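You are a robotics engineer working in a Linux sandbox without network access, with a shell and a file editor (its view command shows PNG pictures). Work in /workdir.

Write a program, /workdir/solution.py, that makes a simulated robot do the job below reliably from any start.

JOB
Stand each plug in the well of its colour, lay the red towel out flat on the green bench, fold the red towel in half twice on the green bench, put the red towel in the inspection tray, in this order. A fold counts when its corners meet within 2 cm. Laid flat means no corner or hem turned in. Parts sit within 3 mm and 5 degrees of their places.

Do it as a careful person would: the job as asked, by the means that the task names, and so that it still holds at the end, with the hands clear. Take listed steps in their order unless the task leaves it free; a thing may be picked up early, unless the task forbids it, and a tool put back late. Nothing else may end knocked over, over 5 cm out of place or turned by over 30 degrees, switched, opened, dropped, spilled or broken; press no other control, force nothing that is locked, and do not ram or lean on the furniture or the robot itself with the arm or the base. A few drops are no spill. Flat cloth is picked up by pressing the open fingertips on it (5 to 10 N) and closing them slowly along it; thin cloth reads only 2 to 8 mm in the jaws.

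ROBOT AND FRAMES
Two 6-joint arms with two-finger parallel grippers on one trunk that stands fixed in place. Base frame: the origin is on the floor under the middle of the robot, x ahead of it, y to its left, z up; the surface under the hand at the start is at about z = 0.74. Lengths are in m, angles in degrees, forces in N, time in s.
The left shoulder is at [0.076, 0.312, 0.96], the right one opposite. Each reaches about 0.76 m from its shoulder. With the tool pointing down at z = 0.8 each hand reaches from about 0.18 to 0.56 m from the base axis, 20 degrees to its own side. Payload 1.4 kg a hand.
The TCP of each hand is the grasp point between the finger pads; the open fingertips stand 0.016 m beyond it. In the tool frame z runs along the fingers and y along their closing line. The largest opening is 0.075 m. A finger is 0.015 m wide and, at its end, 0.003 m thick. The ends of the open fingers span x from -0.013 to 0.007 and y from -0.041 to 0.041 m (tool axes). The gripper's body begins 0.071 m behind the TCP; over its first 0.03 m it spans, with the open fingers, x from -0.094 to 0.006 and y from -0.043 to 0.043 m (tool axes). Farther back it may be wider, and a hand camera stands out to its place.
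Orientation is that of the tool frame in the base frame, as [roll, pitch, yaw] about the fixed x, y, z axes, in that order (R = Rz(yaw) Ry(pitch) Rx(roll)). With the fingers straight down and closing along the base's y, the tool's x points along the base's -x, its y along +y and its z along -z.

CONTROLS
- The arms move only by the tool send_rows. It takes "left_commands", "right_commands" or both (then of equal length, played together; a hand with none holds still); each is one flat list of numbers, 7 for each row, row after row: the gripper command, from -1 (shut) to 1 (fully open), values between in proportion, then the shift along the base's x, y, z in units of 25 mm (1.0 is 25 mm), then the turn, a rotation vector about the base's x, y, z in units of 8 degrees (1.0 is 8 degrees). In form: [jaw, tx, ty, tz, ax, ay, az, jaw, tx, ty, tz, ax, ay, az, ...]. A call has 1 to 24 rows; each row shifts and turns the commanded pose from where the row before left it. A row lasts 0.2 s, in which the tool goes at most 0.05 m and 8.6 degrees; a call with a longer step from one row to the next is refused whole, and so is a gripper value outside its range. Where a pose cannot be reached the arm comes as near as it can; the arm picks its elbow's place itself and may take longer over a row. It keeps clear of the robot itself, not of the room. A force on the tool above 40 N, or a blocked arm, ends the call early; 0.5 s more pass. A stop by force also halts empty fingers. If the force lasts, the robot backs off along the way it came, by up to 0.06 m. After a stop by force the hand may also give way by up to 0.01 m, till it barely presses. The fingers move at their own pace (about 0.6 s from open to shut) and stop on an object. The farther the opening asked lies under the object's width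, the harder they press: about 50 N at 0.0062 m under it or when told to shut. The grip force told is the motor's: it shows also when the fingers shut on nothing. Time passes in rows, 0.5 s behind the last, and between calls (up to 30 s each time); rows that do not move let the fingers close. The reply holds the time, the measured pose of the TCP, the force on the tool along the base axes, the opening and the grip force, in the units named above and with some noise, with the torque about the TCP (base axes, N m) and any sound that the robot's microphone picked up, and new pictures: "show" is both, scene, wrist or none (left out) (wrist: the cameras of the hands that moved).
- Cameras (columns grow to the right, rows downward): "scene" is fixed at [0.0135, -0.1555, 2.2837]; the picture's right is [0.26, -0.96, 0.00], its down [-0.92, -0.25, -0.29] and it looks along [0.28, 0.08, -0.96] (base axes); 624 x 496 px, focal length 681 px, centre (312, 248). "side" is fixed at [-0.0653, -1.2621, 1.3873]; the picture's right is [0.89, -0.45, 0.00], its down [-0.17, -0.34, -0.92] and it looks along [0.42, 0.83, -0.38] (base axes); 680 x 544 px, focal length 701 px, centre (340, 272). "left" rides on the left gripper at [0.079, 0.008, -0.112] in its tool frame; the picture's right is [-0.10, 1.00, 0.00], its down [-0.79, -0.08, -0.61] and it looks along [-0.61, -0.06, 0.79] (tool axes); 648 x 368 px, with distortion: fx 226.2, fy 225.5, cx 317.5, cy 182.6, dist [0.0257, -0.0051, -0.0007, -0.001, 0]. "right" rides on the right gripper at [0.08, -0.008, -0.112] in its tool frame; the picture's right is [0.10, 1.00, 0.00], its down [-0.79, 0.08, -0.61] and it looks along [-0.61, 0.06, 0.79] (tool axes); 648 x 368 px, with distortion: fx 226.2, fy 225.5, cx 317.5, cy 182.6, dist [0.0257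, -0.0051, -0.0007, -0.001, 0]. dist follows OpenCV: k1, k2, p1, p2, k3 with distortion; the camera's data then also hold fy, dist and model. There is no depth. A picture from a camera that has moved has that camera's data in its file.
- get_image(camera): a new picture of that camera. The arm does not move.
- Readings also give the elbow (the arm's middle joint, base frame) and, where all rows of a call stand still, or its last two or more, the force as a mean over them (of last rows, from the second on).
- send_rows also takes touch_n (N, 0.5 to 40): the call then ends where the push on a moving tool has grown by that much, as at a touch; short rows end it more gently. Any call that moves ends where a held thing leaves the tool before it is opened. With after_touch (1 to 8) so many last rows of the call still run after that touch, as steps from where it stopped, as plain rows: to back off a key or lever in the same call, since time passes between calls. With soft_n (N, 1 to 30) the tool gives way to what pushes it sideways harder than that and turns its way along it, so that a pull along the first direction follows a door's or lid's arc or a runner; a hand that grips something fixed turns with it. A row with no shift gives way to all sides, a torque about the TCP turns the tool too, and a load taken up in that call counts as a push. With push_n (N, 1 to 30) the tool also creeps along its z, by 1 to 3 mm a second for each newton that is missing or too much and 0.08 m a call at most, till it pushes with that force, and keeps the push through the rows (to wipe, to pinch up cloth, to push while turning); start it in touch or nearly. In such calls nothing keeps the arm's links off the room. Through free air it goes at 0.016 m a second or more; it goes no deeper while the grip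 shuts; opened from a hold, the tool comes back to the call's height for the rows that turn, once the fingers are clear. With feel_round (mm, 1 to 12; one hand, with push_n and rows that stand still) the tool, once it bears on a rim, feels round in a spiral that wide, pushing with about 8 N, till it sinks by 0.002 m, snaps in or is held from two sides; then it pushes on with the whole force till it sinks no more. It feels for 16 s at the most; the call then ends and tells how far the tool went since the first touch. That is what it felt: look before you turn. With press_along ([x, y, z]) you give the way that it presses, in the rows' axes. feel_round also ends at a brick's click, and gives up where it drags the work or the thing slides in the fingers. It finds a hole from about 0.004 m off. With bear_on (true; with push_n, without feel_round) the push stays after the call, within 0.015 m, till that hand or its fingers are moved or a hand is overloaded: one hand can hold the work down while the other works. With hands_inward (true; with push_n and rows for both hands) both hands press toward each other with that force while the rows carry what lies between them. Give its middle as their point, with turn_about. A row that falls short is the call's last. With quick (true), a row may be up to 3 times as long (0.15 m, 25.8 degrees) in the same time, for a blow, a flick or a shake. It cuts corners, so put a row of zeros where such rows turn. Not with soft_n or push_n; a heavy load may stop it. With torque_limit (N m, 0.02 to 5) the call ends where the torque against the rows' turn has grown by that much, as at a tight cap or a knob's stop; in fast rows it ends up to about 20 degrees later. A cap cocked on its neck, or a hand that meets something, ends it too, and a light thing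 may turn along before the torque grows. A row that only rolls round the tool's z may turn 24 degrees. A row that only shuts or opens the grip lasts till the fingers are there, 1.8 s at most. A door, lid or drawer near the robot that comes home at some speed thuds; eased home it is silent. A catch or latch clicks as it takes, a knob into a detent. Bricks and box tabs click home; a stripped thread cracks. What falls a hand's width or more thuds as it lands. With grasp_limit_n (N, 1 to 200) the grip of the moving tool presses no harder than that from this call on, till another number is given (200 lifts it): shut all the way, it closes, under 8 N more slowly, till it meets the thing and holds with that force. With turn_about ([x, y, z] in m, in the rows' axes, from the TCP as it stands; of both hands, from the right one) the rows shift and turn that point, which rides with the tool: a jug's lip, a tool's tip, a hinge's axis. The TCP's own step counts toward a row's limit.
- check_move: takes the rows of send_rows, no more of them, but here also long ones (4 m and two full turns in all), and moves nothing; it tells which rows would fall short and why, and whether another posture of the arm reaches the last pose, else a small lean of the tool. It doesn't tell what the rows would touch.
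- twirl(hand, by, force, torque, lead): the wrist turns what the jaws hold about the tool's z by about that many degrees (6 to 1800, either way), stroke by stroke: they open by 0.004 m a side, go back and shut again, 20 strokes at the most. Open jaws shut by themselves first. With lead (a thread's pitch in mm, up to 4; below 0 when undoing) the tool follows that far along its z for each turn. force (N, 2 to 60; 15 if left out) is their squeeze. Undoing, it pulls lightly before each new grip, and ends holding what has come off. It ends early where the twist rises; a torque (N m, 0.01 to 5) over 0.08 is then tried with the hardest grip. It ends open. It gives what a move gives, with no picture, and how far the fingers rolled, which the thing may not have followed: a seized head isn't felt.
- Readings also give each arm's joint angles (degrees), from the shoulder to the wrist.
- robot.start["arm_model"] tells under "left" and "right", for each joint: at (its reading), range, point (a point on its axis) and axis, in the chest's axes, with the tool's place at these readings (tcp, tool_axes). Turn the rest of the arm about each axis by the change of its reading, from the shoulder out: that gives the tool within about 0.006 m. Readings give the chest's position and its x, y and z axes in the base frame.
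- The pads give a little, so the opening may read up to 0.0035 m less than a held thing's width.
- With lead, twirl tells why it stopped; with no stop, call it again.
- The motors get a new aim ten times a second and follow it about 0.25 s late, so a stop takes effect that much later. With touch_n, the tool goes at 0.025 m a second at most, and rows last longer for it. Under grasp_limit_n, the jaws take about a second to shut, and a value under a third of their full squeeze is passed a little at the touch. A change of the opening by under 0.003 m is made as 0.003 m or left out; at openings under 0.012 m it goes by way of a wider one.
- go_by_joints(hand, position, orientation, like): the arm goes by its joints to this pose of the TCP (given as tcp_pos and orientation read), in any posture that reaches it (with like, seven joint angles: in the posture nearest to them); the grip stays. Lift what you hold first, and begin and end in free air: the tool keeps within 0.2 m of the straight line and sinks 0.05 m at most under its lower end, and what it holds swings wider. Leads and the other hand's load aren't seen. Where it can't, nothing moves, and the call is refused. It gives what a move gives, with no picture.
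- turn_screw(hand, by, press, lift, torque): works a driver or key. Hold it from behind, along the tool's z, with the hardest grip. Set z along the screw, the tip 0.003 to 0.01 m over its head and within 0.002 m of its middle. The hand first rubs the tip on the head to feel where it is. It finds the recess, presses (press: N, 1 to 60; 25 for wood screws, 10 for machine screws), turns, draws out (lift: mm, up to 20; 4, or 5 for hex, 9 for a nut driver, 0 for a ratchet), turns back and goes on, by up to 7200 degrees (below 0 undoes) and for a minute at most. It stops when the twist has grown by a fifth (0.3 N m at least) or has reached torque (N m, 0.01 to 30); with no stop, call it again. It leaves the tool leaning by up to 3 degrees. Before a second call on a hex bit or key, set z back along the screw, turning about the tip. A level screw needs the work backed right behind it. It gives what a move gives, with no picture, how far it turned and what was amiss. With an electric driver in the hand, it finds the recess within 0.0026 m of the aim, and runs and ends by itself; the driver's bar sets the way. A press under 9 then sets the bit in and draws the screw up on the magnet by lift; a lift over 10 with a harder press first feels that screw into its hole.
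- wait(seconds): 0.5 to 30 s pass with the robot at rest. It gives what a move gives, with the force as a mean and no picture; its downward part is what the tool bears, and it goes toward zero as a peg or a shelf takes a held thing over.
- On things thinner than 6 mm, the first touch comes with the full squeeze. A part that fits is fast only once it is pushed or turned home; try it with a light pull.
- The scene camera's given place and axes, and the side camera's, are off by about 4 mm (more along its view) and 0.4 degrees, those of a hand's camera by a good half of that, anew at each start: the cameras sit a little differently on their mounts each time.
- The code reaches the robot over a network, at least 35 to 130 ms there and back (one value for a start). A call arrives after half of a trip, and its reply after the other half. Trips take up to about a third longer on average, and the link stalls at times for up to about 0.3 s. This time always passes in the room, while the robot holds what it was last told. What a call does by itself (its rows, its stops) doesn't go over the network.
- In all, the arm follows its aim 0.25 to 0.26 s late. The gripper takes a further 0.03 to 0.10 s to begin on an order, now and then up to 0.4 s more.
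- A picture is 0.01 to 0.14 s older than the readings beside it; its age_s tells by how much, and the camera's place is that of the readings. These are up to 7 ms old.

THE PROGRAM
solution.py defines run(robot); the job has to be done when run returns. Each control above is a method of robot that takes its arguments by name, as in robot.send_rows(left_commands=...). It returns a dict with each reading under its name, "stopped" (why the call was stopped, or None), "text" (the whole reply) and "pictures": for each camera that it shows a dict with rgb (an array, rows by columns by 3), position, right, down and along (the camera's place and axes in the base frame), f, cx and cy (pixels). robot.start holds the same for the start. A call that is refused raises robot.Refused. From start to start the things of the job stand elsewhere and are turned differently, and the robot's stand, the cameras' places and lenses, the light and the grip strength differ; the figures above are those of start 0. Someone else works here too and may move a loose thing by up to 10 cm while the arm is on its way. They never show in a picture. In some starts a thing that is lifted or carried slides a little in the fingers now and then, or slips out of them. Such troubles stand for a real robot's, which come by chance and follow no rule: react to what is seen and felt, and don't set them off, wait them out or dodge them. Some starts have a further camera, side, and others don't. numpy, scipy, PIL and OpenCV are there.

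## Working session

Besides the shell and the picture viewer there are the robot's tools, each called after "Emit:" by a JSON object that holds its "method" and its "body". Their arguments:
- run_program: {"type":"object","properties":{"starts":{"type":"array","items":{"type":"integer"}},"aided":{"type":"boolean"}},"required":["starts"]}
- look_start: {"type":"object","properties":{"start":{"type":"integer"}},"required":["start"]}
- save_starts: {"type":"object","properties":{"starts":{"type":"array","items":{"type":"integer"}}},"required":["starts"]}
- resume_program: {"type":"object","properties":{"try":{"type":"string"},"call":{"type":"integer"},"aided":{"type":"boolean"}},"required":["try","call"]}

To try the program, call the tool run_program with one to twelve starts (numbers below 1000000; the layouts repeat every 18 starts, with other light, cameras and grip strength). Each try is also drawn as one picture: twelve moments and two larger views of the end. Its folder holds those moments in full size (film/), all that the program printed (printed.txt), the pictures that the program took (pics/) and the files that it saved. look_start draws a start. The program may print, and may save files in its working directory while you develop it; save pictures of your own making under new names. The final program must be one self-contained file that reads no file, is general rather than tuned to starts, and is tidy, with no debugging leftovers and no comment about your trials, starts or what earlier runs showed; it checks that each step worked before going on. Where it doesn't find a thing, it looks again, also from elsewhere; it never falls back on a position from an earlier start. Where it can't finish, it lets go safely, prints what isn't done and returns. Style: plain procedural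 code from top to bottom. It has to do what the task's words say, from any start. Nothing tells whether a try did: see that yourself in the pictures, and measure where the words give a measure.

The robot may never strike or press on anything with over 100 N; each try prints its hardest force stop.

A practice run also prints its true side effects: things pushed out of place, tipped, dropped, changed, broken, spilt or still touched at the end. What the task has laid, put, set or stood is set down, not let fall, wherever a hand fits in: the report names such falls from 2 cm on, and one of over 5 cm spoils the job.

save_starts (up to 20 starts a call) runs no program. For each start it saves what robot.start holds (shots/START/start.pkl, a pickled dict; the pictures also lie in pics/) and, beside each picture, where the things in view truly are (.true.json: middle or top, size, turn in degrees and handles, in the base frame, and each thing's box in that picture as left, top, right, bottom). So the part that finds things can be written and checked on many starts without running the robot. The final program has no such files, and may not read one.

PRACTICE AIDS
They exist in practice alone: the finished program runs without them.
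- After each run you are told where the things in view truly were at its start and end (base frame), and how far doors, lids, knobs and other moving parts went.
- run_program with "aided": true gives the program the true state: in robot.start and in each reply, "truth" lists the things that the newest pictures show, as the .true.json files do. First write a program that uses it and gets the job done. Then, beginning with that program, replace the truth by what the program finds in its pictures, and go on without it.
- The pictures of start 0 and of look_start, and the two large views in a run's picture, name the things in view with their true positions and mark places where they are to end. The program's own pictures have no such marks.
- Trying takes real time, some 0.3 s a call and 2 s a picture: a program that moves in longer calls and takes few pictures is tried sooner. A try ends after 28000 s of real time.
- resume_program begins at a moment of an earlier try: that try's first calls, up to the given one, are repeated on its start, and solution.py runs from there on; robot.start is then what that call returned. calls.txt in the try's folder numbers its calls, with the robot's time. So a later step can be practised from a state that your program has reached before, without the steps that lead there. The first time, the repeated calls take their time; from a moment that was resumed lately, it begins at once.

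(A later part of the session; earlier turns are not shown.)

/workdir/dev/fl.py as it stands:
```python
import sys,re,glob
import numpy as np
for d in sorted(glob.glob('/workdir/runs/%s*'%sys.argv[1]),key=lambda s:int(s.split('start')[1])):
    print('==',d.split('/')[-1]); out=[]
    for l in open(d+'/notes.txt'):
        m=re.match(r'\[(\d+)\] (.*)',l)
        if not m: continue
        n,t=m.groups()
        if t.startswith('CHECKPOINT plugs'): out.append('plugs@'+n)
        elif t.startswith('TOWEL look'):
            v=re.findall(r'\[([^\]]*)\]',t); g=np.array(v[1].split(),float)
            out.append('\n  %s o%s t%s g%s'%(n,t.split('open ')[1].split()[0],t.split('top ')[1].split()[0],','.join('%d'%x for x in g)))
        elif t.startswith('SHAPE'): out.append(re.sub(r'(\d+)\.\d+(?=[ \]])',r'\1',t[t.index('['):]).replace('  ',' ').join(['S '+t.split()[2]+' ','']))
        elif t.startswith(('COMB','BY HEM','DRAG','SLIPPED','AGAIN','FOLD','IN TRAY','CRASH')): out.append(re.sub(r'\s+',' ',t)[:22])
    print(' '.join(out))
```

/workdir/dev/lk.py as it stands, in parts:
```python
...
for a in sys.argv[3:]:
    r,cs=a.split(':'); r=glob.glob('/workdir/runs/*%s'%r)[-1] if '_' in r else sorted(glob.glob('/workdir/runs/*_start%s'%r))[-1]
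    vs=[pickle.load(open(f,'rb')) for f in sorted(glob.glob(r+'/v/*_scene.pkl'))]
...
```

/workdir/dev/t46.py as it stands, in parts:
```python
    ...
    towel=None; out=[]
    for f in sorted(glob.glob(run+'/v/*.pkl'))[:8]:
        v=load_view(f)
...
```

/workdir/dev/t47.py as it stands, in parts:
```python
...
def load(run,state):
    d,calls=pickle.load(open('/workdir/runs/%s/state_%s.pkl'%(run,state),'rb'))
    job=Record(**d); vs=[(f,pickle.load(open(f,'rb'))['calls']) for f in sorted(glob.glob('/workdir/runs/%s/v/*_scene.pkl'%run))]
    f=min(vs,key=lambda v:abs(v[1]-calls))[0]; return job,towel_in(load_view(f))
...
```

Emit:
{"method": "run_program", "body": {"starts": [36,38,40,41,42,43,44,45,47,48,50,53], "aided": true}}

```text
start 36: the program ran to its end; ended at 747 s after 410 calls; force stops 0; side effects: kt white on the floor; kt orange on the floor; kt green on the floor; kt blue on the floor; kt black on the floor; kt yellow is still touched; picture: runs/065_start36/film.png
truly, at the start (base frame, m): white setting plug middle [0.318, 0.309, 0.768], turned -30.0 degrees; yellow setting plug middle [0.687, 0.296, 0.768], turned -27.0 degrees; orange setting plug middle [0.59, 0.327, 0.768], turned -151.0 degrees; green setting plug middle [0.267, 0.227, 0.768], turned 3.0 degrees; blue setting plug middle [0.408, 0.246, 0.768], turned -118.0 degrees; black setting plug middle [0.359, 0.365, 0.768], turned 67.0 degrees; red towel middle [0.366, 0.099, 0.758], its own corners [[0.391, 0.105, 0.741], [0.464, 0.022, 0.759], [0.309, 0.124, 0.751], [0.295, 0.215, 0.741]], 23% lying open; green bench top [0.548, -0.03, 0.74], turned -90.0 degrees; inspection tray top [0.447, -0.32, 0.744], turned -90.0 degrees; inspection tray middle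 [0.408, -0.32, 0.752], turned -90.0 degrees; inspection leaflet middle [0.744, -0.063, 0.873], turned -84.0 degrees
truly, at the end (base frame, m): yellow setting plug middle [0.125, 0.414, 0.865], turned 142.0 degrees; blue setting plug middle [0.046, 0.305, 0.013], turned -153.0 degrees; red towel middle [0.461, 0.041, 0.742], its own corners [[0.621, 0.229, 0.741], [0.286, 0.187, 0.751], [0.299, -0.149, 0.744], [0.642, -0.106, 0.741]], 97% lying open; green bench top [0.548, -0.03, 0.74], turned -90.0 degrees; inspection tray top [0.447, -0.32, 0.744], turned -90.0 degrees; inspection leaflet middle [0.744, -0.063, 0.873], turned -84.0 degrees; inspection tray middle [0.408, -0.32, 0.752], turned -90.0 degrees
The towel is not as it should be; starting again from flat.
call cap

start 38: the program ran to its end; ended at 677 s after 410 calls; force stops 0; side effects: kt orange on the floor; kt green on the floor; kt blue on the floor; kt black on the floor; kt black was dropped, not set down; kt orange was dropped, not set down; picture: runs/065_start38/film.png
truly, at the start (base frame, m): white setting plug middle [0.621, 0.112, 0.768], turned 6.0 degrees; yellow setting plug middle [0.265, 0.163, 0.768], turned -144.0 degrees; orange setting plug middle [0.527, 0.217, 0.768], turned 103.0 degrees; green setting plug middle [0.441, 0.154, 0.768], turned -73.0 degrees; blue setting plug middle [0.661, 0.29, 0.768], turned -126.0 degrees; black setting plug middle [0.409, 0.214, 0.768], turned -71.0 degrees; red towel middle [0.349, 0.006, 0.758], its own corners [[0.382, 0.002, 0.741], [0.411, -0.108, 0.752], [0.309, 0.059, 0.741], [0.335, 0.137, 0.741]], 24% lying open; green bench top [0.548, -0.13, 0.74], turned -90.0 degrees; inspection tray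 top [0.447, -0.42, 0.744], turned -90.0 degrees; inspection tray middle [0.408, -0.42, 0.752], turned -90.0 degrees; inspection leaflet middle [0.704, -0.142, 0.873], turned -92.0 degrees
truly, at the end (base frame, m): white setting plug middle [0.604, 0.09, 0.748], turned -28.0 degrees; yellow setting plug middle [0.262, 0.294, 0.749], turned -107.0 degrees; orange setting plug middle [0.063, 0.369, 0.028], turned 152.0 degrees; green setting plug middle [0.602, 1.152, 0.012], turned 106.0 degrees; blue setting plug middle [0.401, 0.843, 0.013], turned -42.0 degrees; black setting plug middle [0.11, 0.49, 0.013], turned -5.0 degrees; red towel middle [0.433, 0.035, 0.742], its own corners [[0.539, -0.19, 0.741], [0.208, -0.061, 0.741], [0.338, 0.26, 0.741], [0.612, 0.134, 0.741]], 94% lying open; green bench top [0.548, -0.13, 0.74], turned -90.0 degrees; inspection tray top [0.447, -0.42, 0.744], turned -90.0 degrees; inspection tray middle [0.408, -0.42, 0.752], turned -90.0 degrees
call cap

start 40: the program ran to its end; ended at 729 s after 410 calls; force stops 0; side effects: kt yellow on the floor; kt orange on the floor; kt green on the floor; kt blue on the floor; kt white is still touched; kt black is still touched; picture: runs/065_start40/film.png
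truly, at the start (base frame, m): white setting plug middle [0.525, 0.079, 0.768], turned 179.0 degrees; yellow setting plug middle [0.493, 0.199, 0.768], turned 60.0 degrees; orange setting plug middle [0.728, 0.174, 0.768], turned 74.0 degrees; green setting plug middle [0.587, 0.031, 0.768], turned -170.0 degrees; blue setting plug middle [0.695, 0.104, 0.768], turned -94.0 degrees; black setting plug middle [0.344, 0.108, 0.768], turned -169.0 degrees; red towel middle [0.451, -0.1, 0.758], its own corners [[0.479, -0.095, 0.741], [0.57, -0.155, 0.751], [0.362, -0.089, 0.741], [0.358, 0.009, 0.741]], 26% lying open; green bench top [0.598, -0.18, 0.74], turned -90.0 degrees; inspection tray top [0.497, -0.47, 0.744], turned -90.0 degrees; inspection tray middle [0.458, -0.47, 0.752], turned -90.0 degrees
truly, at the end (base frame, m): white setting plug middle [0.113, 0.358, 0.865], turned 175.0 degrees; blue setting plug middle [0.199, 0.682, 0.028], turned 112.0 degrees; black setting plug middle [0.105, 0.409, 0.884], turned -65.0 degrees; red towel middle [0.447, 0.027, 0.741], its own corners [[0.618, 0.209, 0.741], [0.618, -0.139, 0.749], [0.274, -0.15, 0.741], [0.275, 0.192, 0.758]], 100% lying open; green bench top [0.598, -0.18, 0.74], turned -90.0 degrees; inspection tray top [0.497, -0.47, 0.744], turned -90.0 degrees; inspection tray middle [0.458, -0.47, 0.752], turned -90.0 degrees
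call cap

start 41: the program ran to its end; ended at 680 s after 410 calls; force stops 0; side effects: kt white on the floor; kt yellow on the floor; kt orange on the floor; kt green on the floor; kt blue on the floor; kt black on the floor; picture: runs/065_start41/film.png
truly, at the start (base frame, m): white setting plug middle [0.359, 0.187, 0.768], turned -33.0 degrees; yellow setting plug middle [0.316, 0.2, 0.768], turned -112.0 degrees; orange setting plug middle [0.542, 0.149, 0.768], turned 27.0 degrees; green setting plug middle [0.463, 0.13, 0.768], turned -95.0 degrees; blue setting plug middle [0.477, 0.247, 0.768], turned -91.0 degrees; black setting plug middle [0.356, 0.131, 0.768], turned -125.0 degrees; red towel middle [0.462, -0.087, 0.76], its own corners [[0.484, -0.096, 0.741], [0.523, -0.2, 0.755], [0.392, -0.033, 0.741], [0.467, 0.024, 0.741]], 21% lying open; green bench top [0.598, -0.18, 0.74], turned -90.0 degrees; inspection tray top [0.497, -0.47, 0.744], turned -90.0 degrees; inspection tray middle [0.458, -0.47, 0.752], turned -90.0 degrees
truly, at the end (base frame, m): yellow setting plug middle [0.302, 0.302, 0.01], turned 57.0 degrees; blue setting plug middle [0.218, 1.214, 0.013], turned -37.0 degrees; red towel middle [0.567, -0.014, 0.744], its own corners [[0.416, 0.166, 0.741], [0.706, 0.147, 0.741], [0.721, -0.181, 0.741], [0.429, -0.17, 0.769]], 84% lying open; green bench top [0.598, -0.18, 0.74], turned -90.0 degrees; inspection tray top [0.497, -0.47, 0.744], turned -90.0 degrees; inspection tray middle [0.458, -0.47, 0.752], turned -90.0 degrees
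Starting again with the towel: the left arm has no clear way
Starting again with the towel: the towel cannot be led that way
call cap

start 42: the program ran to its end; ended at 757 s after 410 calls; force stops 0; side effects: kt white on the floor; kt orange on the floor; kt green on the floor; kt blue on the floor; kt black on the floor; kt towel is still touched; picture: runs/065_start42/film.png
truly, at the start (base frame, m): white setting plug middle [0.675, 0.288, 0.768], turned 141.0 degrees; yellow setting plug middle [0.437, 0.335, 0.768], turned -81.0 degrees; orange setting plug middle [0.41, 0.199, 0.768], turned 144.0 degrees; green setting plug middle [0.507, 0.178, 0.768], turned -54.0 degrees; blue setting plug middle [0.511, 0.254, 0.768], turned 129.0 degrees; black setting plug middle [0.321, 0.242, 0.768], turned -107.0 degrees; red towel middle [0.301, 0.063, 0.758], its own corners [[0.324, 0.057, 0.741], [0.392, -0.026, 0.754], [0.227, 0.094, 0.744], [0.22, 0.181, 0.744]], 23% lying open; green bench top [0.498, -0.08, 0.74], turned -90.0 degrees; inspection tray top [0.397, -0.37, 0.744], turned -90.0 degrees; inspection tray middle [0.358, -0.37, 0.752], turned -90.0 degrees; inspection leaflet middle [0.692, -0.062, 0.873], turned -81.0 degrees
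truly, at the end (base frame, m): yellow setting plug middle [0.382, 0.344, 0.75], turned -117.0 degrees; orange setting plug middle [0.154, 0.983, 0.011], turned -179.0 degrees; green setting plug middle [0.145, 0.872, 0.012], turned -173.0 degrees; red towel middle [0.58, 0.006, 1.075], its own corners [[0.712, 0.112, 1.017], [0.656, 0.164, 1.035], [0.61, -0.132, 1.142], [0.564, -0.166, 1.136]], 38% lying open; green bench top [0.498, -0.08, 0.74], turned -90.0 degrees; inspection tray top [0.397, -0.37, 0.744], turned -90.0 degrees; inspection leaflet middle [0.692, -0.062, 0.873], turned -81.0 degrees
The towel is not as it should be; starting again from flat.
call cap

start 43: the program ran to its end; ended at 687 s after 401 calls; force stops 0; side effects: kt white on the floor; kt yellow on the floor; kt orange on the floor; kt green on the floor; kt blue on the floor; kt black on the floor; picture: runs/065_start43/film.png
truly, at the start (base frame, m): white setting plug middle [0.707, 0.467, 0.768], turned -52.0 degrees; yellow setting plug middle [0.333, 0.413, 0.768], turned 90.0 degrees; orange setting plug middle [0.522, 0.375, 0.768], turned -20.0 degrees; green setting plug middle [0.414, 0.453, 0.768], turned 10.0 degrees; blue setting plug middle [0.6, 0.386, 0.768], turned -123.0 degrees; black setting plug middle [0.306, 0.336, 0.768], turned 174.0 degrees; red towel middle [0.467, 0.256, 0.761], its own corners [[0.489, 0.259, 0.741], [0.561, 0.174, 0.757], [0.412, 0.286, 0.757], [0.397, 0.374, 0.741]], 21% lying open; green bench top [0.598, 0.12, 0.74], turned -90.0 degrees; inspection tray top [0.497, -0.17, 0.744], turned -90.0 degrees; inspection tray middle [0.458, -0.17, 0.752], turned -90.0 degrees
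truly, at the end (base frame, m): yellow setting plug middle [0.34, 0.804, 0.009], turned 79.0 degrees; green setting plug middle [0.221, 1.018, 0.012], turned -25.0 degrees; black setting plug middle [0.002, 0.869, 0.028], turned 22.0 degrees; red towel middle [0.231, 0.011, 0.041], its own corners [[0.205, -0.172, 0.012], [0.187, -0.002, 0.047], [0.226, 0.207, 0.006], [0.14, -0.052, 0.088]], 27% lying open; green bench top [0.598, 0.12, 0.74], turned -90.0 degrees; inspection tray top [0.497, -0.17, 0.744], turned -90.0 degrees; inspection tray middle [0.458, -0.17, 0.752], turned -90.0 degrees
Starting again with the towel: no edge of the towel can be reached
Starting again with the towel: no edge of the towel can be reached
Starting again with the towel: no edge of the towel can be reached
Starting again with the towel: no edge of the towel can be reached
Starting again with the towel: no edge of the towel can be reached
Starting again with the towel: no edge of the towel can be reached
Starting again with the towel: no edge of the towel can be reached
Starting again with the towel: no edge of the towel can be reached
Starting again with the towel: no edge of the towel can be reached
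Starting again with the towel: no edge of the towel can be reached
Starting again with the towel: no edge of the towel can be reached
Starting again with the towel: no edge of the towel can be reached
Starting again with the towel: no edge of the towel can be reached
Starting again with the towel: no edge of the towel can be reached
Starting again with the towel: no edge of the towel can be reached
Starting again with the towel: no edge of the towel can be reached
Starting again with the towel: no edge of the towel can be reached
Starting again with the towel: no edge of the towel can be reached
Starting again with the towel: no edge of the towel can be reached
Starting again with the towel: no edge of the towel can be reached
Stopped: the towel would not lie flat
Not done: plugs in their wells; towel flattened, folded twice and in the tray

start 44: the program ran to its end; ended at 688 s after 410 calls; force stops 0; side effects: kt white on the floor; kt yellow on the floor; kt orange on the floor; kt green on the floor; kt blue on the floor; kt black on the floor; picture: runs/065_start44/film.png
truly, at the start (base frame, m): white setting plug middle [0.403, 0.33, 0.768], turned 74.0 degrees; yellow setting plug middle [0.626, 0.301, 0.768], turned 171.0 degrees; orange setting plug middle [0.577, 0.372, 0.768], turned 108.0 degrees; green setting plug middle [0.695, 0.293, 0.768], turned -113.0 degrees; blue setting plug middle [0.55, 0.084, 0.768], turned 148.0 degrees; black setting plug middle [0.281, 0.305, 0.768], turned -84.0 degrees; red towel middle [0.456, 0.0, 0.759], its own corners [[0.483, 0.005, 0.741], [0.57, -0.045, 0.752], [0.392, -0.01, 0.741], [0.355, 0.081, 0.741]], 22% lying open; green bench top [0.598, -0.08, 0.74], turned -90.0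 degrees; inspection tray top [0.497, -0.37, 0.744], turned -90.0 degrees; inspection tray middle [0.458, -0.37, 0.752], turned -90.0 degrees
truly, at the end (base frame, m): white setting plug middle [0.076, 0.35, 0.008], turned -3.0 degrees; orange setting plug middle [0.151, 0.461, 0.011], turned -65.0 degrees; blue setting plug middle [-0.863, 0.72, 0.013], turned 64.0 degrees; red towel middle [0.554, -0.012, 0.743], its own corners [[0.721, 0.162, 0.753], [0.384, 0.157, 0.741], [0.389, -0.193, 0.741], [0.7, -0.177, 0.743]], 90% lying open; green bench top [0.598, -0.08, 0.74], turned -90.0 degrees; inspection tray top [0.497, -0.37, 0.744], turned -90.0 degrees; inspection tray middle [0.458, -0.37, 0.752], turned -90.0 degrees
call cap

start 45: the program ran to its end; ended at 10 s after 8 calls; force stops 0; side effects: none; picture: runs/065_start45/film.png
truly, at the start (base frame, m): white setting plug middle [0.594, 0.304, 0.768], turned -74.0 degrees; yellow setting plug middle [0.523, 0.215, 0.768], turned 48.0 degrees; orange setting plug middle [0.318, 0.245, 0.768], turned 145.0 degrees; green setting plug middle [0.429, 0.241, 0.768], turned -25.0 degrees; blue setting plug middle [0.576, 0.196, 0.768], turned 146.0 degrees; black setting plug middle [0.38, 0.467, 0.768], turned -142.0 degrees; red towel middle [0.446, 0.096, 0.758], its own corners [[0.476, 0.098, 0.741], [0.557, 0.024, 0.756], [0.403, 0.113, 0.741], [0.408, 0.211, 0.741]], 27% lying open; green bench top [0.598, 0.02, 0.74], turned -90.0 degrees; inspection tray top [0.497, -0.27, 0.744], turned -90.0 degrees; inspection tray middle [0.458, -0.27, 0.752], turned -90.0 degrees
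truly, at the end (base frame, m): white setting plug middle [0.594, 0.304, 0.768], turned -74.0 degrees; yellow setting plug middle [0.523, 0.215, 0.768], turned 48.0 degrees; orange setting plug middle [0.318, 0.245, 0.768], turned 145.0 degrees; green setting plug middle [0.429, 0.241, 0.768], turned -25.0 degrees; blue setting plug middle [0.576, 0.196, 0.768], turned 146.0 degrees; black setting plug middle [0.38, 0.467, 0.768], turned -142.0 degrees; red towel middle [0.446, 0.096, 0.758], its own corners [[0.476, 0.098, 0.741], [0.557, 0.024, 0.756], [0.403, 0.113, 0.741], [0.408, 0.211, 0.741]], 27% lying open; green bench top [0.598, 0.02, 0.74], turned -90.0 degrees; inspection tray top [0.497, -0.27, 0.744], turned -90.0 degrees; inspection tray middle [0.458, -0.27, 0.752], turned -90.0 degrees
Stopped: the tray was not found
Not done: plugs in their wells; towel flattened, folded twice and in the tray

start 47: the program ran to its end; ended at 458 s after 275 calls; force stops 0; side effects: kt white on the floor; kt yellow on the floor; kt orange on the floor; kt green on the floor; kt blue on the floor; kt black on the floor; picture: runs/065_start47/film.png
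truly, at the start (base frame, m): white setting plug middle [0.432, 0.257, 0.768], turned -109.0 degrees; yellow setting plug middle [0.654, 0.299, 0.768], turned -28.0 degrees; orange setting plug middle [0.495, 0.306, 0.768], turned 30.0 degrees; green setting plug middle [0.309, 0.129, 0.768], turned -99.0 degrees; blue setting plug middle [0.409, 0.4, 0.768], turned 115.0 degrees; black setting plug middle [0.497, 0.198, 0.768], turned 17.0 degrees; red towel middle [0.41, 0.078, 0.757], its own corners [[0.44, 0.092, 0.741], [0.529, 0.039, 0.75], [0.338, 0.073, 0.741], [0.311, 0.169, 0.741]], 25% lying open; green bench top [0.598, -0.03, 0.74], turned -90.0 degrees; inspection tray top [0.497, -0.32, 0.744], turned -90.0 degrees; inspection tray middle [0.458, -0.32, 0.752], turned -90.0 degrees
truly, at the end (base frame, m): green setting plug middle [0.133, 0.966, 0.012], turned -178.0 degrees; blue setting plug middle [0.181, 0.361, 0.013], turned 45.0 degrees; red towel middle [0.226, 0.403, 0.019], its own corners [[0.275, 0.444, 0.001], [0.258, 0.264, 0.001], [0.308, 0.407, 0.008], [0.18, 0.6, 0.001]], 27% lying open; green bench top [0.598, -0.03, 0.74], turned -90.0 degrees; inspection tray top [0.497, -0.32, 0.744], turned -90.0 degrees; inspection tray middle [0.458, -0.32, 0.752], turned -90.0 degrees
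Starting again with the towel: no edge of the towel can be reached
Starting again with the towel: no edge of the towel can be reached
Starting again with the towel: no edge of the towel can be reached
Starting again with the towel: no edge of the towel can be reached
Starting again with the towel: no edge of the towel can be reached
Starting again with the towel: no edge of the towel can be reached
Starting again with the towel: no edge of the towel can be reached
Starting again with the towel: no edge of the towel can be reached
Starting again with the towel: no edge of the towel can be reached
Starting again with the towel: no edge of the towel can be reached
Starting again with the towel: no edge of the towel can be reached
Starting again with the towel: no edge of the towel can be reached
Starting again with the towel: no edge of the towel can be reached
Starting again with the towel: no edge of the towel can be reached
Starting again with the towel: no edge of the towel can be reached
Starting again with the towel: no edge of the towel can be reached
Starting again with the towel: no edge of the towel can be reached
Starting again with the towel: no edge of the towel can be reached
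Starting again with the towel: no edge of the towel can be reached
Starting again with the towel: no edge of the towel can be reached
Starting again with the towel: no edge of the towel can be reached
Starting again with the towel: no edge of the towel can be reached
Stopped: the towel would not lie flat
Not done: plugs in their wells; towel flattened, folded twice and in the tray

start 48: the program ran to its end; ended at 286 s after 183 calls; force stops 0; side effects: kt yellow on the floor; kt orange on the floor; kt green on the floor; kt blue on the floor; kt towel on the floor; kt white was dropped, not set down; picture: runs/065_start48/film.png
truly, at the start (base frame, m): white setting plug middle [0.325, 0.283, 0.768], turned 27.0 degrees; yellow setting plug middle [0.533, 0.31, 0.768], turned 163.0 degrees; orange setting plug middle [0.417, 0.279, 0.768], turned 159.0 degrees; green setting plug middle [0.455, 0.207, 0.768], turned -61.0 degrees; blue setting plug middle [0.681, 0.32, 0.768], turned 149.0 degrees; red towel middle [0.436, 0.061, 0.759], its own corners [[0.485, 0.07, 0.741], [0.518, -0.04, 0.757], [0.371, 0.094, 0.741], [0.415, 0.189, 0.777]], 28% lying open; green bench top [0.598, -0.08, 0.74], turned -90.0 degrees; inspection tray top [0.497, -0.37, 0.744], turned -90.0 degrees; inspection tray middle [0.458, -0.37, 0.752], turned -90.0 degrees
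truly, at the end (base frame, m): white setting plug middle [0.055, 0.169, 0.054], turned -2.0 degrees; yellow setting plug middle [0.119, 0.828, 0.028], turned -53.0 degrees; blue setting plug middle [-0.059, 1.058, 0.015], turned -122.0 degrees; black setting plug middle [0.384, 0.098, 0.768], turned -62.0 degrees; green bench top [0.598, -0.08, 0.74], turned -90.0 degrees; inspection tray top [0.497, -0.37, 0.744], turned -90.0 degrees; inspection tray middle [0.458, -0.37, 0.752], turned -90.0 degrees; inspection leaflet middle [0.781, -0.12, 0.873], turned -101.0 degrees
Starting again with the towel: it slipped out of the left hand
Stopped: the towel was not found
Not done: plugs in their wells; towel flattened, folded twice and in the tray

start 50: the program ran to its end; ended at 717 s after 410 calls; force stops 0; side effects: kt white on the floor; kt yellow on the floor; kt green on the floor; kt blue on the floor; kt orange is still touched; kt towel is still touched; picture: runs/065_start50/film.png
truly, at the start (base frame, m): white setting plug middle [0.573, 0.45, 0.768], turned -61.0 degrees; yellow setting plug middle [0.393, 0.391, 0.768], turned 35.0 degrees; orange setting plug middle [0.748, 0.447, 0.768], turned -49.0 degrees; green setting plug middle [0.485, 0.511, 0.768], turned 53.0 degrees; blue setting plug middle [0.414, 0.507, 0.768], turned -133.0 degrees; black setting plug middle [0.387, 0.579, 0.768], turned -151.0 degrees; red towel middle [0.317, 0.253, 0.76], its own corners [[0.342, 0.247, 0.741], [0.431, 0.2, 0.761], [0.242, 0.265, 0.741], [0.265, 0.336, 0.741]], 23% lying open; green bench top [0.548, 0.17, 0.74], turned -90.0 degrees; inspection tray top [0.447, -0.12, 0.744], turned -90.0 degrees; inspection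 tray middle [0.408, -0.12, 0.752], turned -90.0 degrees
truly, at the end (base frame, m): white setting plug middle [0.087, 1.272, 0.008], turned -160.0 degrees; orange setting plug middle [0.141, 0.407, 0.867], turned 164.0 degrees; blue setting plug middle [0.156, 1.306, 0.013], turned 17.0 degrees; black setting plug middle [0.21, 0.605, 0.768], turned -135.0 degrees; red towel middle [0.387, 0.078, 1.071], its own corners [[0.423, 0.055, 1.02], [0.364, 0.106, 1.242], [0.391, 0.037, 0.954], [0.416, 0.135, 0.887]], 11% lying open; green bench top [0.548, 0.17, 0.74], turned -90.0 degrees; inspection tray top [0.447, -0.12, 0.744], turned -90.0 degrees
Starting again with the towel: it slipped out of the right hand
Starting again with the towel: it slipped out of the left hand
call cap

start 53: the program ran to its end; ended at 680 s after 410 calls; force stops 0; side effects: kt white on the floor; kt yellow on the floor; kt blue on the floor; kt black on the floor; kt orange is still touched; kt towel is still touched; picture: runs/065_start53/film.png
truly, at the start (base frame, m): white setting plug middle [0.47, 0.254, 0.768], turned -156.0 degrees; yellow setting plug middle [0.366, 0.202, 0.768], turned -70.0 degrees; orange setting plug middle [0.634, 0.201, 0.768], turned 170.0 degrees; green setting plug middle [0.484, 0.191, 0.768], turned -59.0 degrees; blue setting plug middle [0.682, 0.169, 0.768], turned -165.0 degrees; black setting plug middle [0.388, 0.126, 0.768], turned 45.0 degrees; red towel middle [0.426, -0.046, 0.761], its own corners [[0.448, -0.043, 0.741], [0.511, -0.125, 0.76], [0.376, -0.023, 0.741], [0.352, 0.061, 0.747]], 20% lying open; green bench top [0.648, -0.13, 0.74], turned -90.0 degrees; inspection tray top [0.547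, -0.42, 0.744], turned -90.0 degrees; inspection tray middle [0.508, -0.42, 0.752], turned -90.0 degrees
truly, at the end (base frame, m): white setting plug middle [0.121, 0.992, 0.008], turned 173.0 degrees; orange setting plug middle [0.097, 0.403, 0.884], turned -107.0 degrees; green setting plug middle [-0.099, 0.17, 0.057], turned -111.0 degrees; blue setting plug middle [0.241, 0.936, 0.028], turned 4.0 degrees; red towel middle [0.43, -0.011, 0.738], its own corners [[0.28, 0.166, 0.7], [0.289, -0.176, 0.704], [0.6, -0.187, 0.748], [0.587, 0.15, 0.769]], 90% lying open; green bench top [0.648, -0.13, 0.74], turned -90.0 degrees; inspection tray top [0.547, -0.42, 0.744], turned -90.0 degrees; inspection tray middle [0.508, -0.42, 0.752], turned -90.0 degrees
call cap
```

```bash
cd /workdir; python3 dev/fl.py 065 | sed 's/\(DRAG SLIPPED Trouble(.no ed *\)/X/g' | awk '!/X *$/' | cut -c1-150
```

```text
== 065_start36
plugs@75 
  76 o0.23 t0.064 g112,85,146,186,257,93 DRAG 
  175 o0.82 t0.035 g310,428,247,275,414,352 S 0.809 [287 288 348 350] 13.2131 COMB 
  213 o0.99 t0.014 g340,501,347,350,476,347 S 0.978 [344 348 349 352] 13.1264 
  215 o0.99 t0.014 g340,501,347,350,476,347 S 0.978 [344 348 349 352] 13.2661 FOLD 0 (np.float64(0.6 
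  245 o0.51 t0.024 g340,365,14,32,326,351 S 0.49 [168 176  354 359] 17.7879 
  262 o0.51 t0.024 g338,363,13,31,325,350 S 0.49 [173 174 347 358] 12.591 FOLD 1 (np.float64(7.4 
  291 o0.29 t0.03 g80,146,119,107,100,35 AGAIN 
  293 o0.29 t0.03 g80,146,119,107,100,35 DRAG 
  364 o0.84 t0.028 g265,454,349,308,403,292 S 0.827 [288 308 340 352] 16.2981 COMB 
  406 o0.97 t0.011 g338,497,336,336,461,346 S 0.969 [342 342 350 354] 14.5203 BY HEM
== 065_start38
plugs@76 
  77 o0.24 t0.072 g114,93,143,196,257,82 DRAG 
  172 o0.87 t0.023 g273,444,343,355,445,278 S 0.861 [301 307 348 350] 7.6854 COMB 
  209 o0.95 t0.03 g355,468,347,340,487,310 S 0.94 [311 319 370 378] 26.5836 BY HEM 
  227 o0.95 t0.029 g355,447,347,344,487,280 S 0.939 [312 318 370 379] 26.3685 COMB 
  261 o0.69 t0.027 g249,435,347,332,387,217 S 0.676 [223 257 349 355] 26.8364 BY HEM 
  295 o0.98 t0.012 g339,498,336,352,473,346 S 0.975 [342 349 350 350] 16.9232 COMB 
  331 o0.83 t0.029 g350,428,338,349,462,231 S 0.817 [256 289 355 429] 55.3025 BY HEM 
  368 o0.85 t0.021 g272,421,346,317,422,250 S 0.855 [299 310 343 355] 16.6923 COMB 
  406 o0.94 t0.03 g355,493,332,346,449,302 S 0.928 [305 323 368  377] 26.8489 DRAG
== 065_start40
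plugs@79 
  80 o0.26 t0.07 g109,117,160,218,268,98 DRAG 
  156 o0.88 t0.022 g312,446,318,343,396,221 S 0.881 [303 331 345 352] 31.226 COMB 
  197 o0.97 t0.012 g343,496,320,348,413,284 S 0.975 [342 346 355 355] 30.8846 BY HEM 
  231 o0.97 t0.012 g345,493,319,338,415,290 S 0.972 [345 348 350 354] 30.8956 COMB 
  270 o0.93 t0.02 g344,489,322,340,398,260 S 0.925 [306 345 356 358] 17.7242 BY HEM 
  315 o0.78 t0.03 g234,408,305,341,370,205 S 0.781 [262 290 351 352] 17.5046 COMB 
  355 o0.99 t0.012 g346,496,354,334,483,352 S 0.992 [344 353 354 354] 15.957 BY HEM 
  403 o1.0 t0.018 g348,497,344,344,477,342 S 0.996 [347 353 354 355] 16.329 COMB
== 065_start41
plugs@71 
  72 o0.21 t0.07 g112,112,121,213,231,94 DRAG 
  146 o0.96 t0.03 g349,501,327,349,456,332 S 0.959 [343 344 347 351] 33.4204 COMB 
  186 o0.86 t0.029 g323,466,336,344,442,282 S 0.87 [304 329 337 350] 30.5514 BY HEM SLIPPED Trouble('the l 
  188 o0.86 t0.029 g323,466,336,344,442,282 S 0.87 [304 329 336 350] 30.255 COMB 
  230 o0.84 t0.03 g303,463,337,343,434,283 S 0.836 [303 305 339 351] 31.014 BY HEM SLIPPED Trouble('the t 
  261 o0.89 t0.029 g320,468,334,322,439,309 S 0.883 [322 322 332 358] 33.4026 COMB 
  298 o0.87 t0.029 g310,468,337,335,435,296 S 0.863 [311 315 340 353] 31.1958 BY HEM 
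  360 o0.9 t0.029 g324,473,337,332,439,299 S 0.892 [313 332 343 351] 30.3542 COMB 
  401 o0.84 t0.03 g291,462,337,328,422,294 S 0.831 [296 308 338 354] 32.9902 DRAG
== 065_start42
plugs@75 
  76 o0.23 t0.066 g108,104,162,204,269,87 DRAG 
  182 o0.27 t0.066 g97,92,209,51,205,249 DRAG 
  260 o0.78 t0.022 g317,480,330,343,299,165 BY HEM 
  297 o0.97 t0.013 g339,497,350,343,479,349 S 0.975 [342 346 349 355] 10.8641 
  299 o0.97 t0.013 g339,497,350,343,479,349 S 0.976 [342 346 349 355] 10.8792 FOLD 0 (np.float64(0.6 
  329 o0.49 t0.016 g26,358,352,340,334,9 S 0.484 [166 174 351 356] 13.7916 
  349 o0.5 t0.016 g13,358,351,346,339,9 S 0.492 [170 176 350 359] 12.3276 FOLD 1 (np.float64(7.0 
  377 o0.29 t0.032 g81,85,9,63,82,91 AGAIN 
  379 o0.29 t0.032 g81,85,9,63,82,91 DRAG
== 065_start43
plugs@73 
  74 o0.21 t0.077 g113,83,147,186,259,91 DRAG 
  164 o0.5 t0.018 g263,491,341,331,81,287 DRAG 
  237 o0.8 t0.016 g332,430,226,267,410,350 S 0.785 [271 298 336  346] 5.418 COMB 
  274 o0.93 t0.029 g329,504,353,326,439,330 S 0.925 [321 328 352 355] 29.9777 DRAG 
== 065_start44
plugs@76 
  77 o0.22 t0.065 g101,92,149,182,249,98 DRAG 
  153 o0.83 t0.03 g281,451,333,350,428,274 S 0.83 [298 306 331 352] 11.9759 COMB 
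  192 o0.93 t0.021 g348,493,350,336,472,332 S 0.928 [322 338 338 357] 10.2204 BY HEM 
  228 o0.86 t0.021 g276,446,351,327,429,278 S 0.861 [302 306 345 355] 8.7604 COMB 
  264 o0.94 t0.015 g347,491,336,351,477,335 S 0.939 [331 332 344 355] 9.8907 BY HEM 
  300 o0.82 t0.021 g240,418,336,344,429,266 S 0.823 [283 302 345 353 ] 11.089 COMB 
  341 o0.99 t0.016 g340,488,351,339,476,333 S 0.991 [346 347 355 356] 15.4432 BY HEM 
  376 o0.92 t0.026 g298,451,349,331,449,291 S 0.922 [324 325 353 354] 13.4884 COMB 
  410 o0.9 t0.028 g337,486,340,350,460,311
== 065_start45

== 065_start47
plugs@76 
  77 o0.25 t0.063 g104,104,151,194,254,101 DRAG 
  180 o0.41 t0.049 g260,187,248,259,364,106 DRAG 
== 065_start48
plugs@68 
  69 o0.28 t0.066 g116,116,143,200,252,111 DRAG 
  99 o0.26 t0.058 g118,115,142,201,250,71 DRAG SLIPPED Slipped('it sl 
  164 o0.35 t-0.695 g81,213,267,249,325,106
== 065_start50
plugs@74 
  75 o0.23 t0.074 g103,102,118,201,216,75 DRAG SLIPPED Slipped('it sl 
  137 o0.41 t0.05 g240,112,236,339,439,129 DRAG 
  265 o0.41 t0.043 g323,183,229,206,302,316 DRAG 
  342 o0.84 t0.024 g263,470,321,313,352,272 S 0.829 [289 314 334 356] 31.644 COMB 
  379 o0.82 t0.024 g349,489,323,248,382,322 DRAG SLIPPED Slipped('it sl 
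  396 o0.19 t0.068 g102,89,101,22,151,133 DRAG
== 065_start53
plugs@76 
  77 o0.2 t0.075 g105,75,142,170,245,88 DRAG 
  162 o0.86 t0.019 g337,413,240,309,466,356 S 0.864 [285 329 349 349] 7.1764 COMB 
  201 o0.81 t0.039 g347,436,324,258,456,333 S 0.805 [284 297 317 390] 39.5237 BY HEM 
  238 o0.88 t0.03 g346,443,297,292,434,305 S 0.876 [305 315 347 353] 13.9046 COMB 
  276 o0.85 t0.032 g327,468,319,283,438,352 S 0.84 [275 326 340 359] 13.9153 BY HEM 
  314 o0.83 t0.029 g326,415,220,252,398,337 S 0.828 [293 296 349 353] 24.6366 COMB 
  354 o0.96 t0.028 g345,483,325,329,459,334 S 0.96 [338 345 347 354] 24.3991 BY HEM 
  388 o0.99 t0.029 g341,492,334,338,462,337 S 0.987 [343 350 354 356] 25.4095 COMB
```

```bash
cd /workdir; python3 dev/lk.py 250 6 36:175,213,364,406 38:172,209,261,295,331,368,406 40:156,197,231,270,315,355,403 41:146,186,230,261,298,401
```

```text
(no output)
```

View /workdir/dev/a.png

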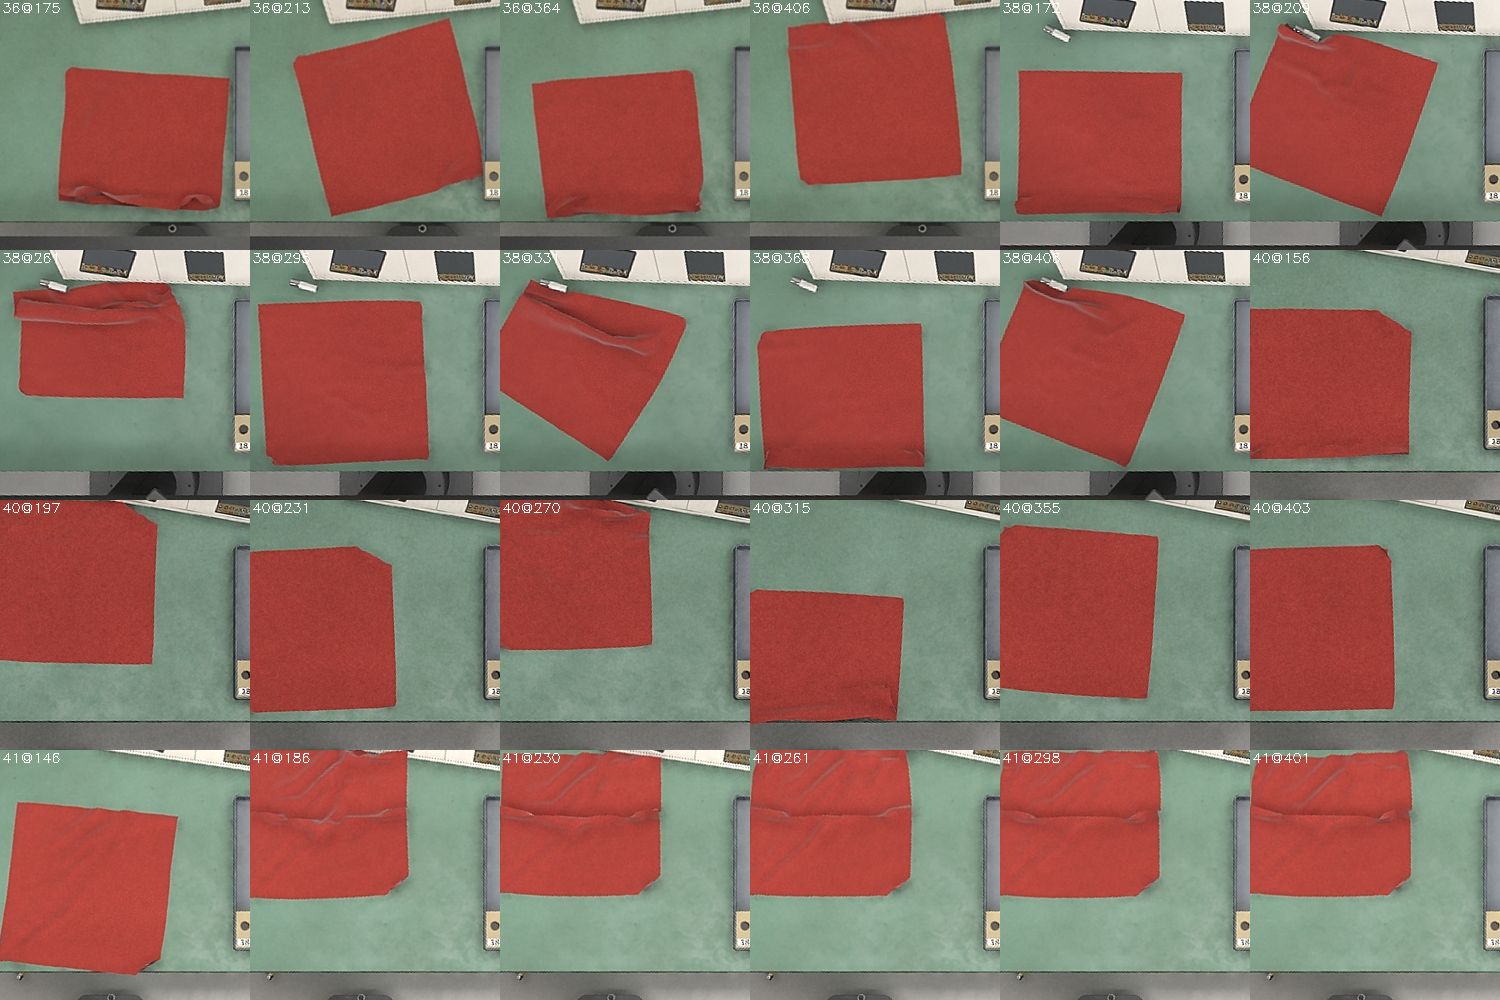

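```bash
cd /workdir; for s in 36 38 40 41; do grep -E "overhang|  far" runs/065_start$s/notes.txt | sed 's/gaps.*//; s/  */ /g; s/array//g' | cut -c1-150 | head -4; done
cat > dev/wv.py <<'E'
# wv.py cols width start:from-to[:cam] ...: stored views
import sys,glob,pickle,cv2,numpy as np
cols=int(sys.argv[1]); W=int(sys.argv[2]); ims=[]
for a in sys.argv[3:]:
    a=a.split(':'); r=glob.glob('/workdir/runs/*%s'%a[0])[-1] if '_' in a[0] else sorted(glob.glob('/workdir/runs/*_start%s'%a[0]))[-1]
    lo,hi=map(int,a[1].split('-'))
    for f in sorted(glob.glob(r+'/v/*.pkl')):
        v=pickle.load(open(f,'rb'))
        if lo<=v['calls']<=hi and (len(a)<3 or v['name'][0] in a[2]):
            i=cv2.imdecode(v['png'],1)
            if v['name']=='scene':
                c=(np.array([-0.15,0.05,0])-v['place'])@v['axes']; c=c[:2]/c[2]*v['focal']+v['centre']
                i=cv2.getRectSubPix(i,(440,250),tuple(map(float,c)))
            else: i=i[0:270,80:560]
            o=cv2.resize(i,(W,W*9//16),interpolation=cv2.INTER_CUBIC); cv2.putText(o,'%s %s %d'%(r.split('start')[1],v['name'],v['calls']),(2,14),0,0.5,(255,0,255),1); ims.append(o)
H=W*9//16; cols=min(cols,len(ims)); out=np.zeros((-(-len(ims)//cols)*H,cols*W,3),np.uint8)
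for k,i in enumerate(ims): out[k//cols*H:(k//cols+1)*H,k%cols*W:(k%cols+1)*W]=i
cv2.imwrite('/workdir/dev/a.png',out); print(len(ims))
E
python3 dev/wv.py 3 500 41:100-168:lr 53:315-400:lr
```

```text
[191] TOWEL overhang [-0.365 0.209 -0.128 -0.382 -0.133 -0.119 -0.131 -0.143 0.002 -0.135 0.209 0.001] open 0.66 top 0.008 
[191] far {'left': ([-0.182, 0.151, 0. ]), 'right': ([-0.239, -0.077, 0. ])}
[383] TOWEL overhang [-0.13 0.268 0.001 -0.372 0.211 -0.113 -0.376 -0.108 -0.096 -0.111 -0.08 0.001] open 0.7 top 0.01 
[383] far {'left': ([-0.24 , 0.177, 0. ]), 'right': ([-0.24 , -0.044, 0. ])}
[187] TOWEL overhang [-0.366 -0.044 -0.101 -0.105 -0.054 0.008 -0.1 0.302 0.004 -0.362 0.296 -0.094] open 0.72 top 0.008 
[187] far {'left': ([-0.238, 0.241, 0. ]), 'right': ([-0.154, 0.012, 0. ])}
[243] TOWEL overhang [-0.36 -0.019 -0.045 -0.046 -0.03 0.007 -0.037 0.324 0.004 -0.363 0.324 -0.033] open 0.9 top 0.007 
[243] far {'left': ([-0.236, 0.294, 0. ]), 'right': ([-0.239, 0.036, 0. ])}
[175] TOWEL overhang [-0.067 0.33 0.002 -0.359 0.341 -0.064 -0.355 0. -0.085 -0.146 0.021 0.001] open 0.79 top 0.013 
[175] far {'left': ([-0.236, 0.291, 0. ]), 'right': ([-0.236, 0.058, 0. ])}
[247] TOWEL overhang [-0.042 0.37 0.002 -0.357 0.362 -0.036 -0.364 0.024 -0.043 -0.106 0.058 0.001] open 0.87 top 0.013 
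[247] far {'left': ([-0.236, 0.314, 0. ]), 'right': ([-0.237, 0.083, 0. ])}
[164] TOWEL overhang [-0.359 0.345 -0.045 -0.049 0.343 0.001 -0.041 -0.006 0.001 -0.38 0.015 -0.029] open 0.88 top 0.009 
[164] far {'left': ([-0.237, 0.284, 0. ]), 'right': ([-0.236, 0.059, 0. ])}
[207] TOWEL overhang [-0.366 0.345 -0.035 -0.036 0.333 0.001 -0.045 -0.016 0.001 -0.383 0.016 -0.028] open 0.9 top 0.009 
[207] far {'left': ([-0.235, 0.29 , 0. ]), 'right': ([-0.237, 0.062, 0. ])}
13
```

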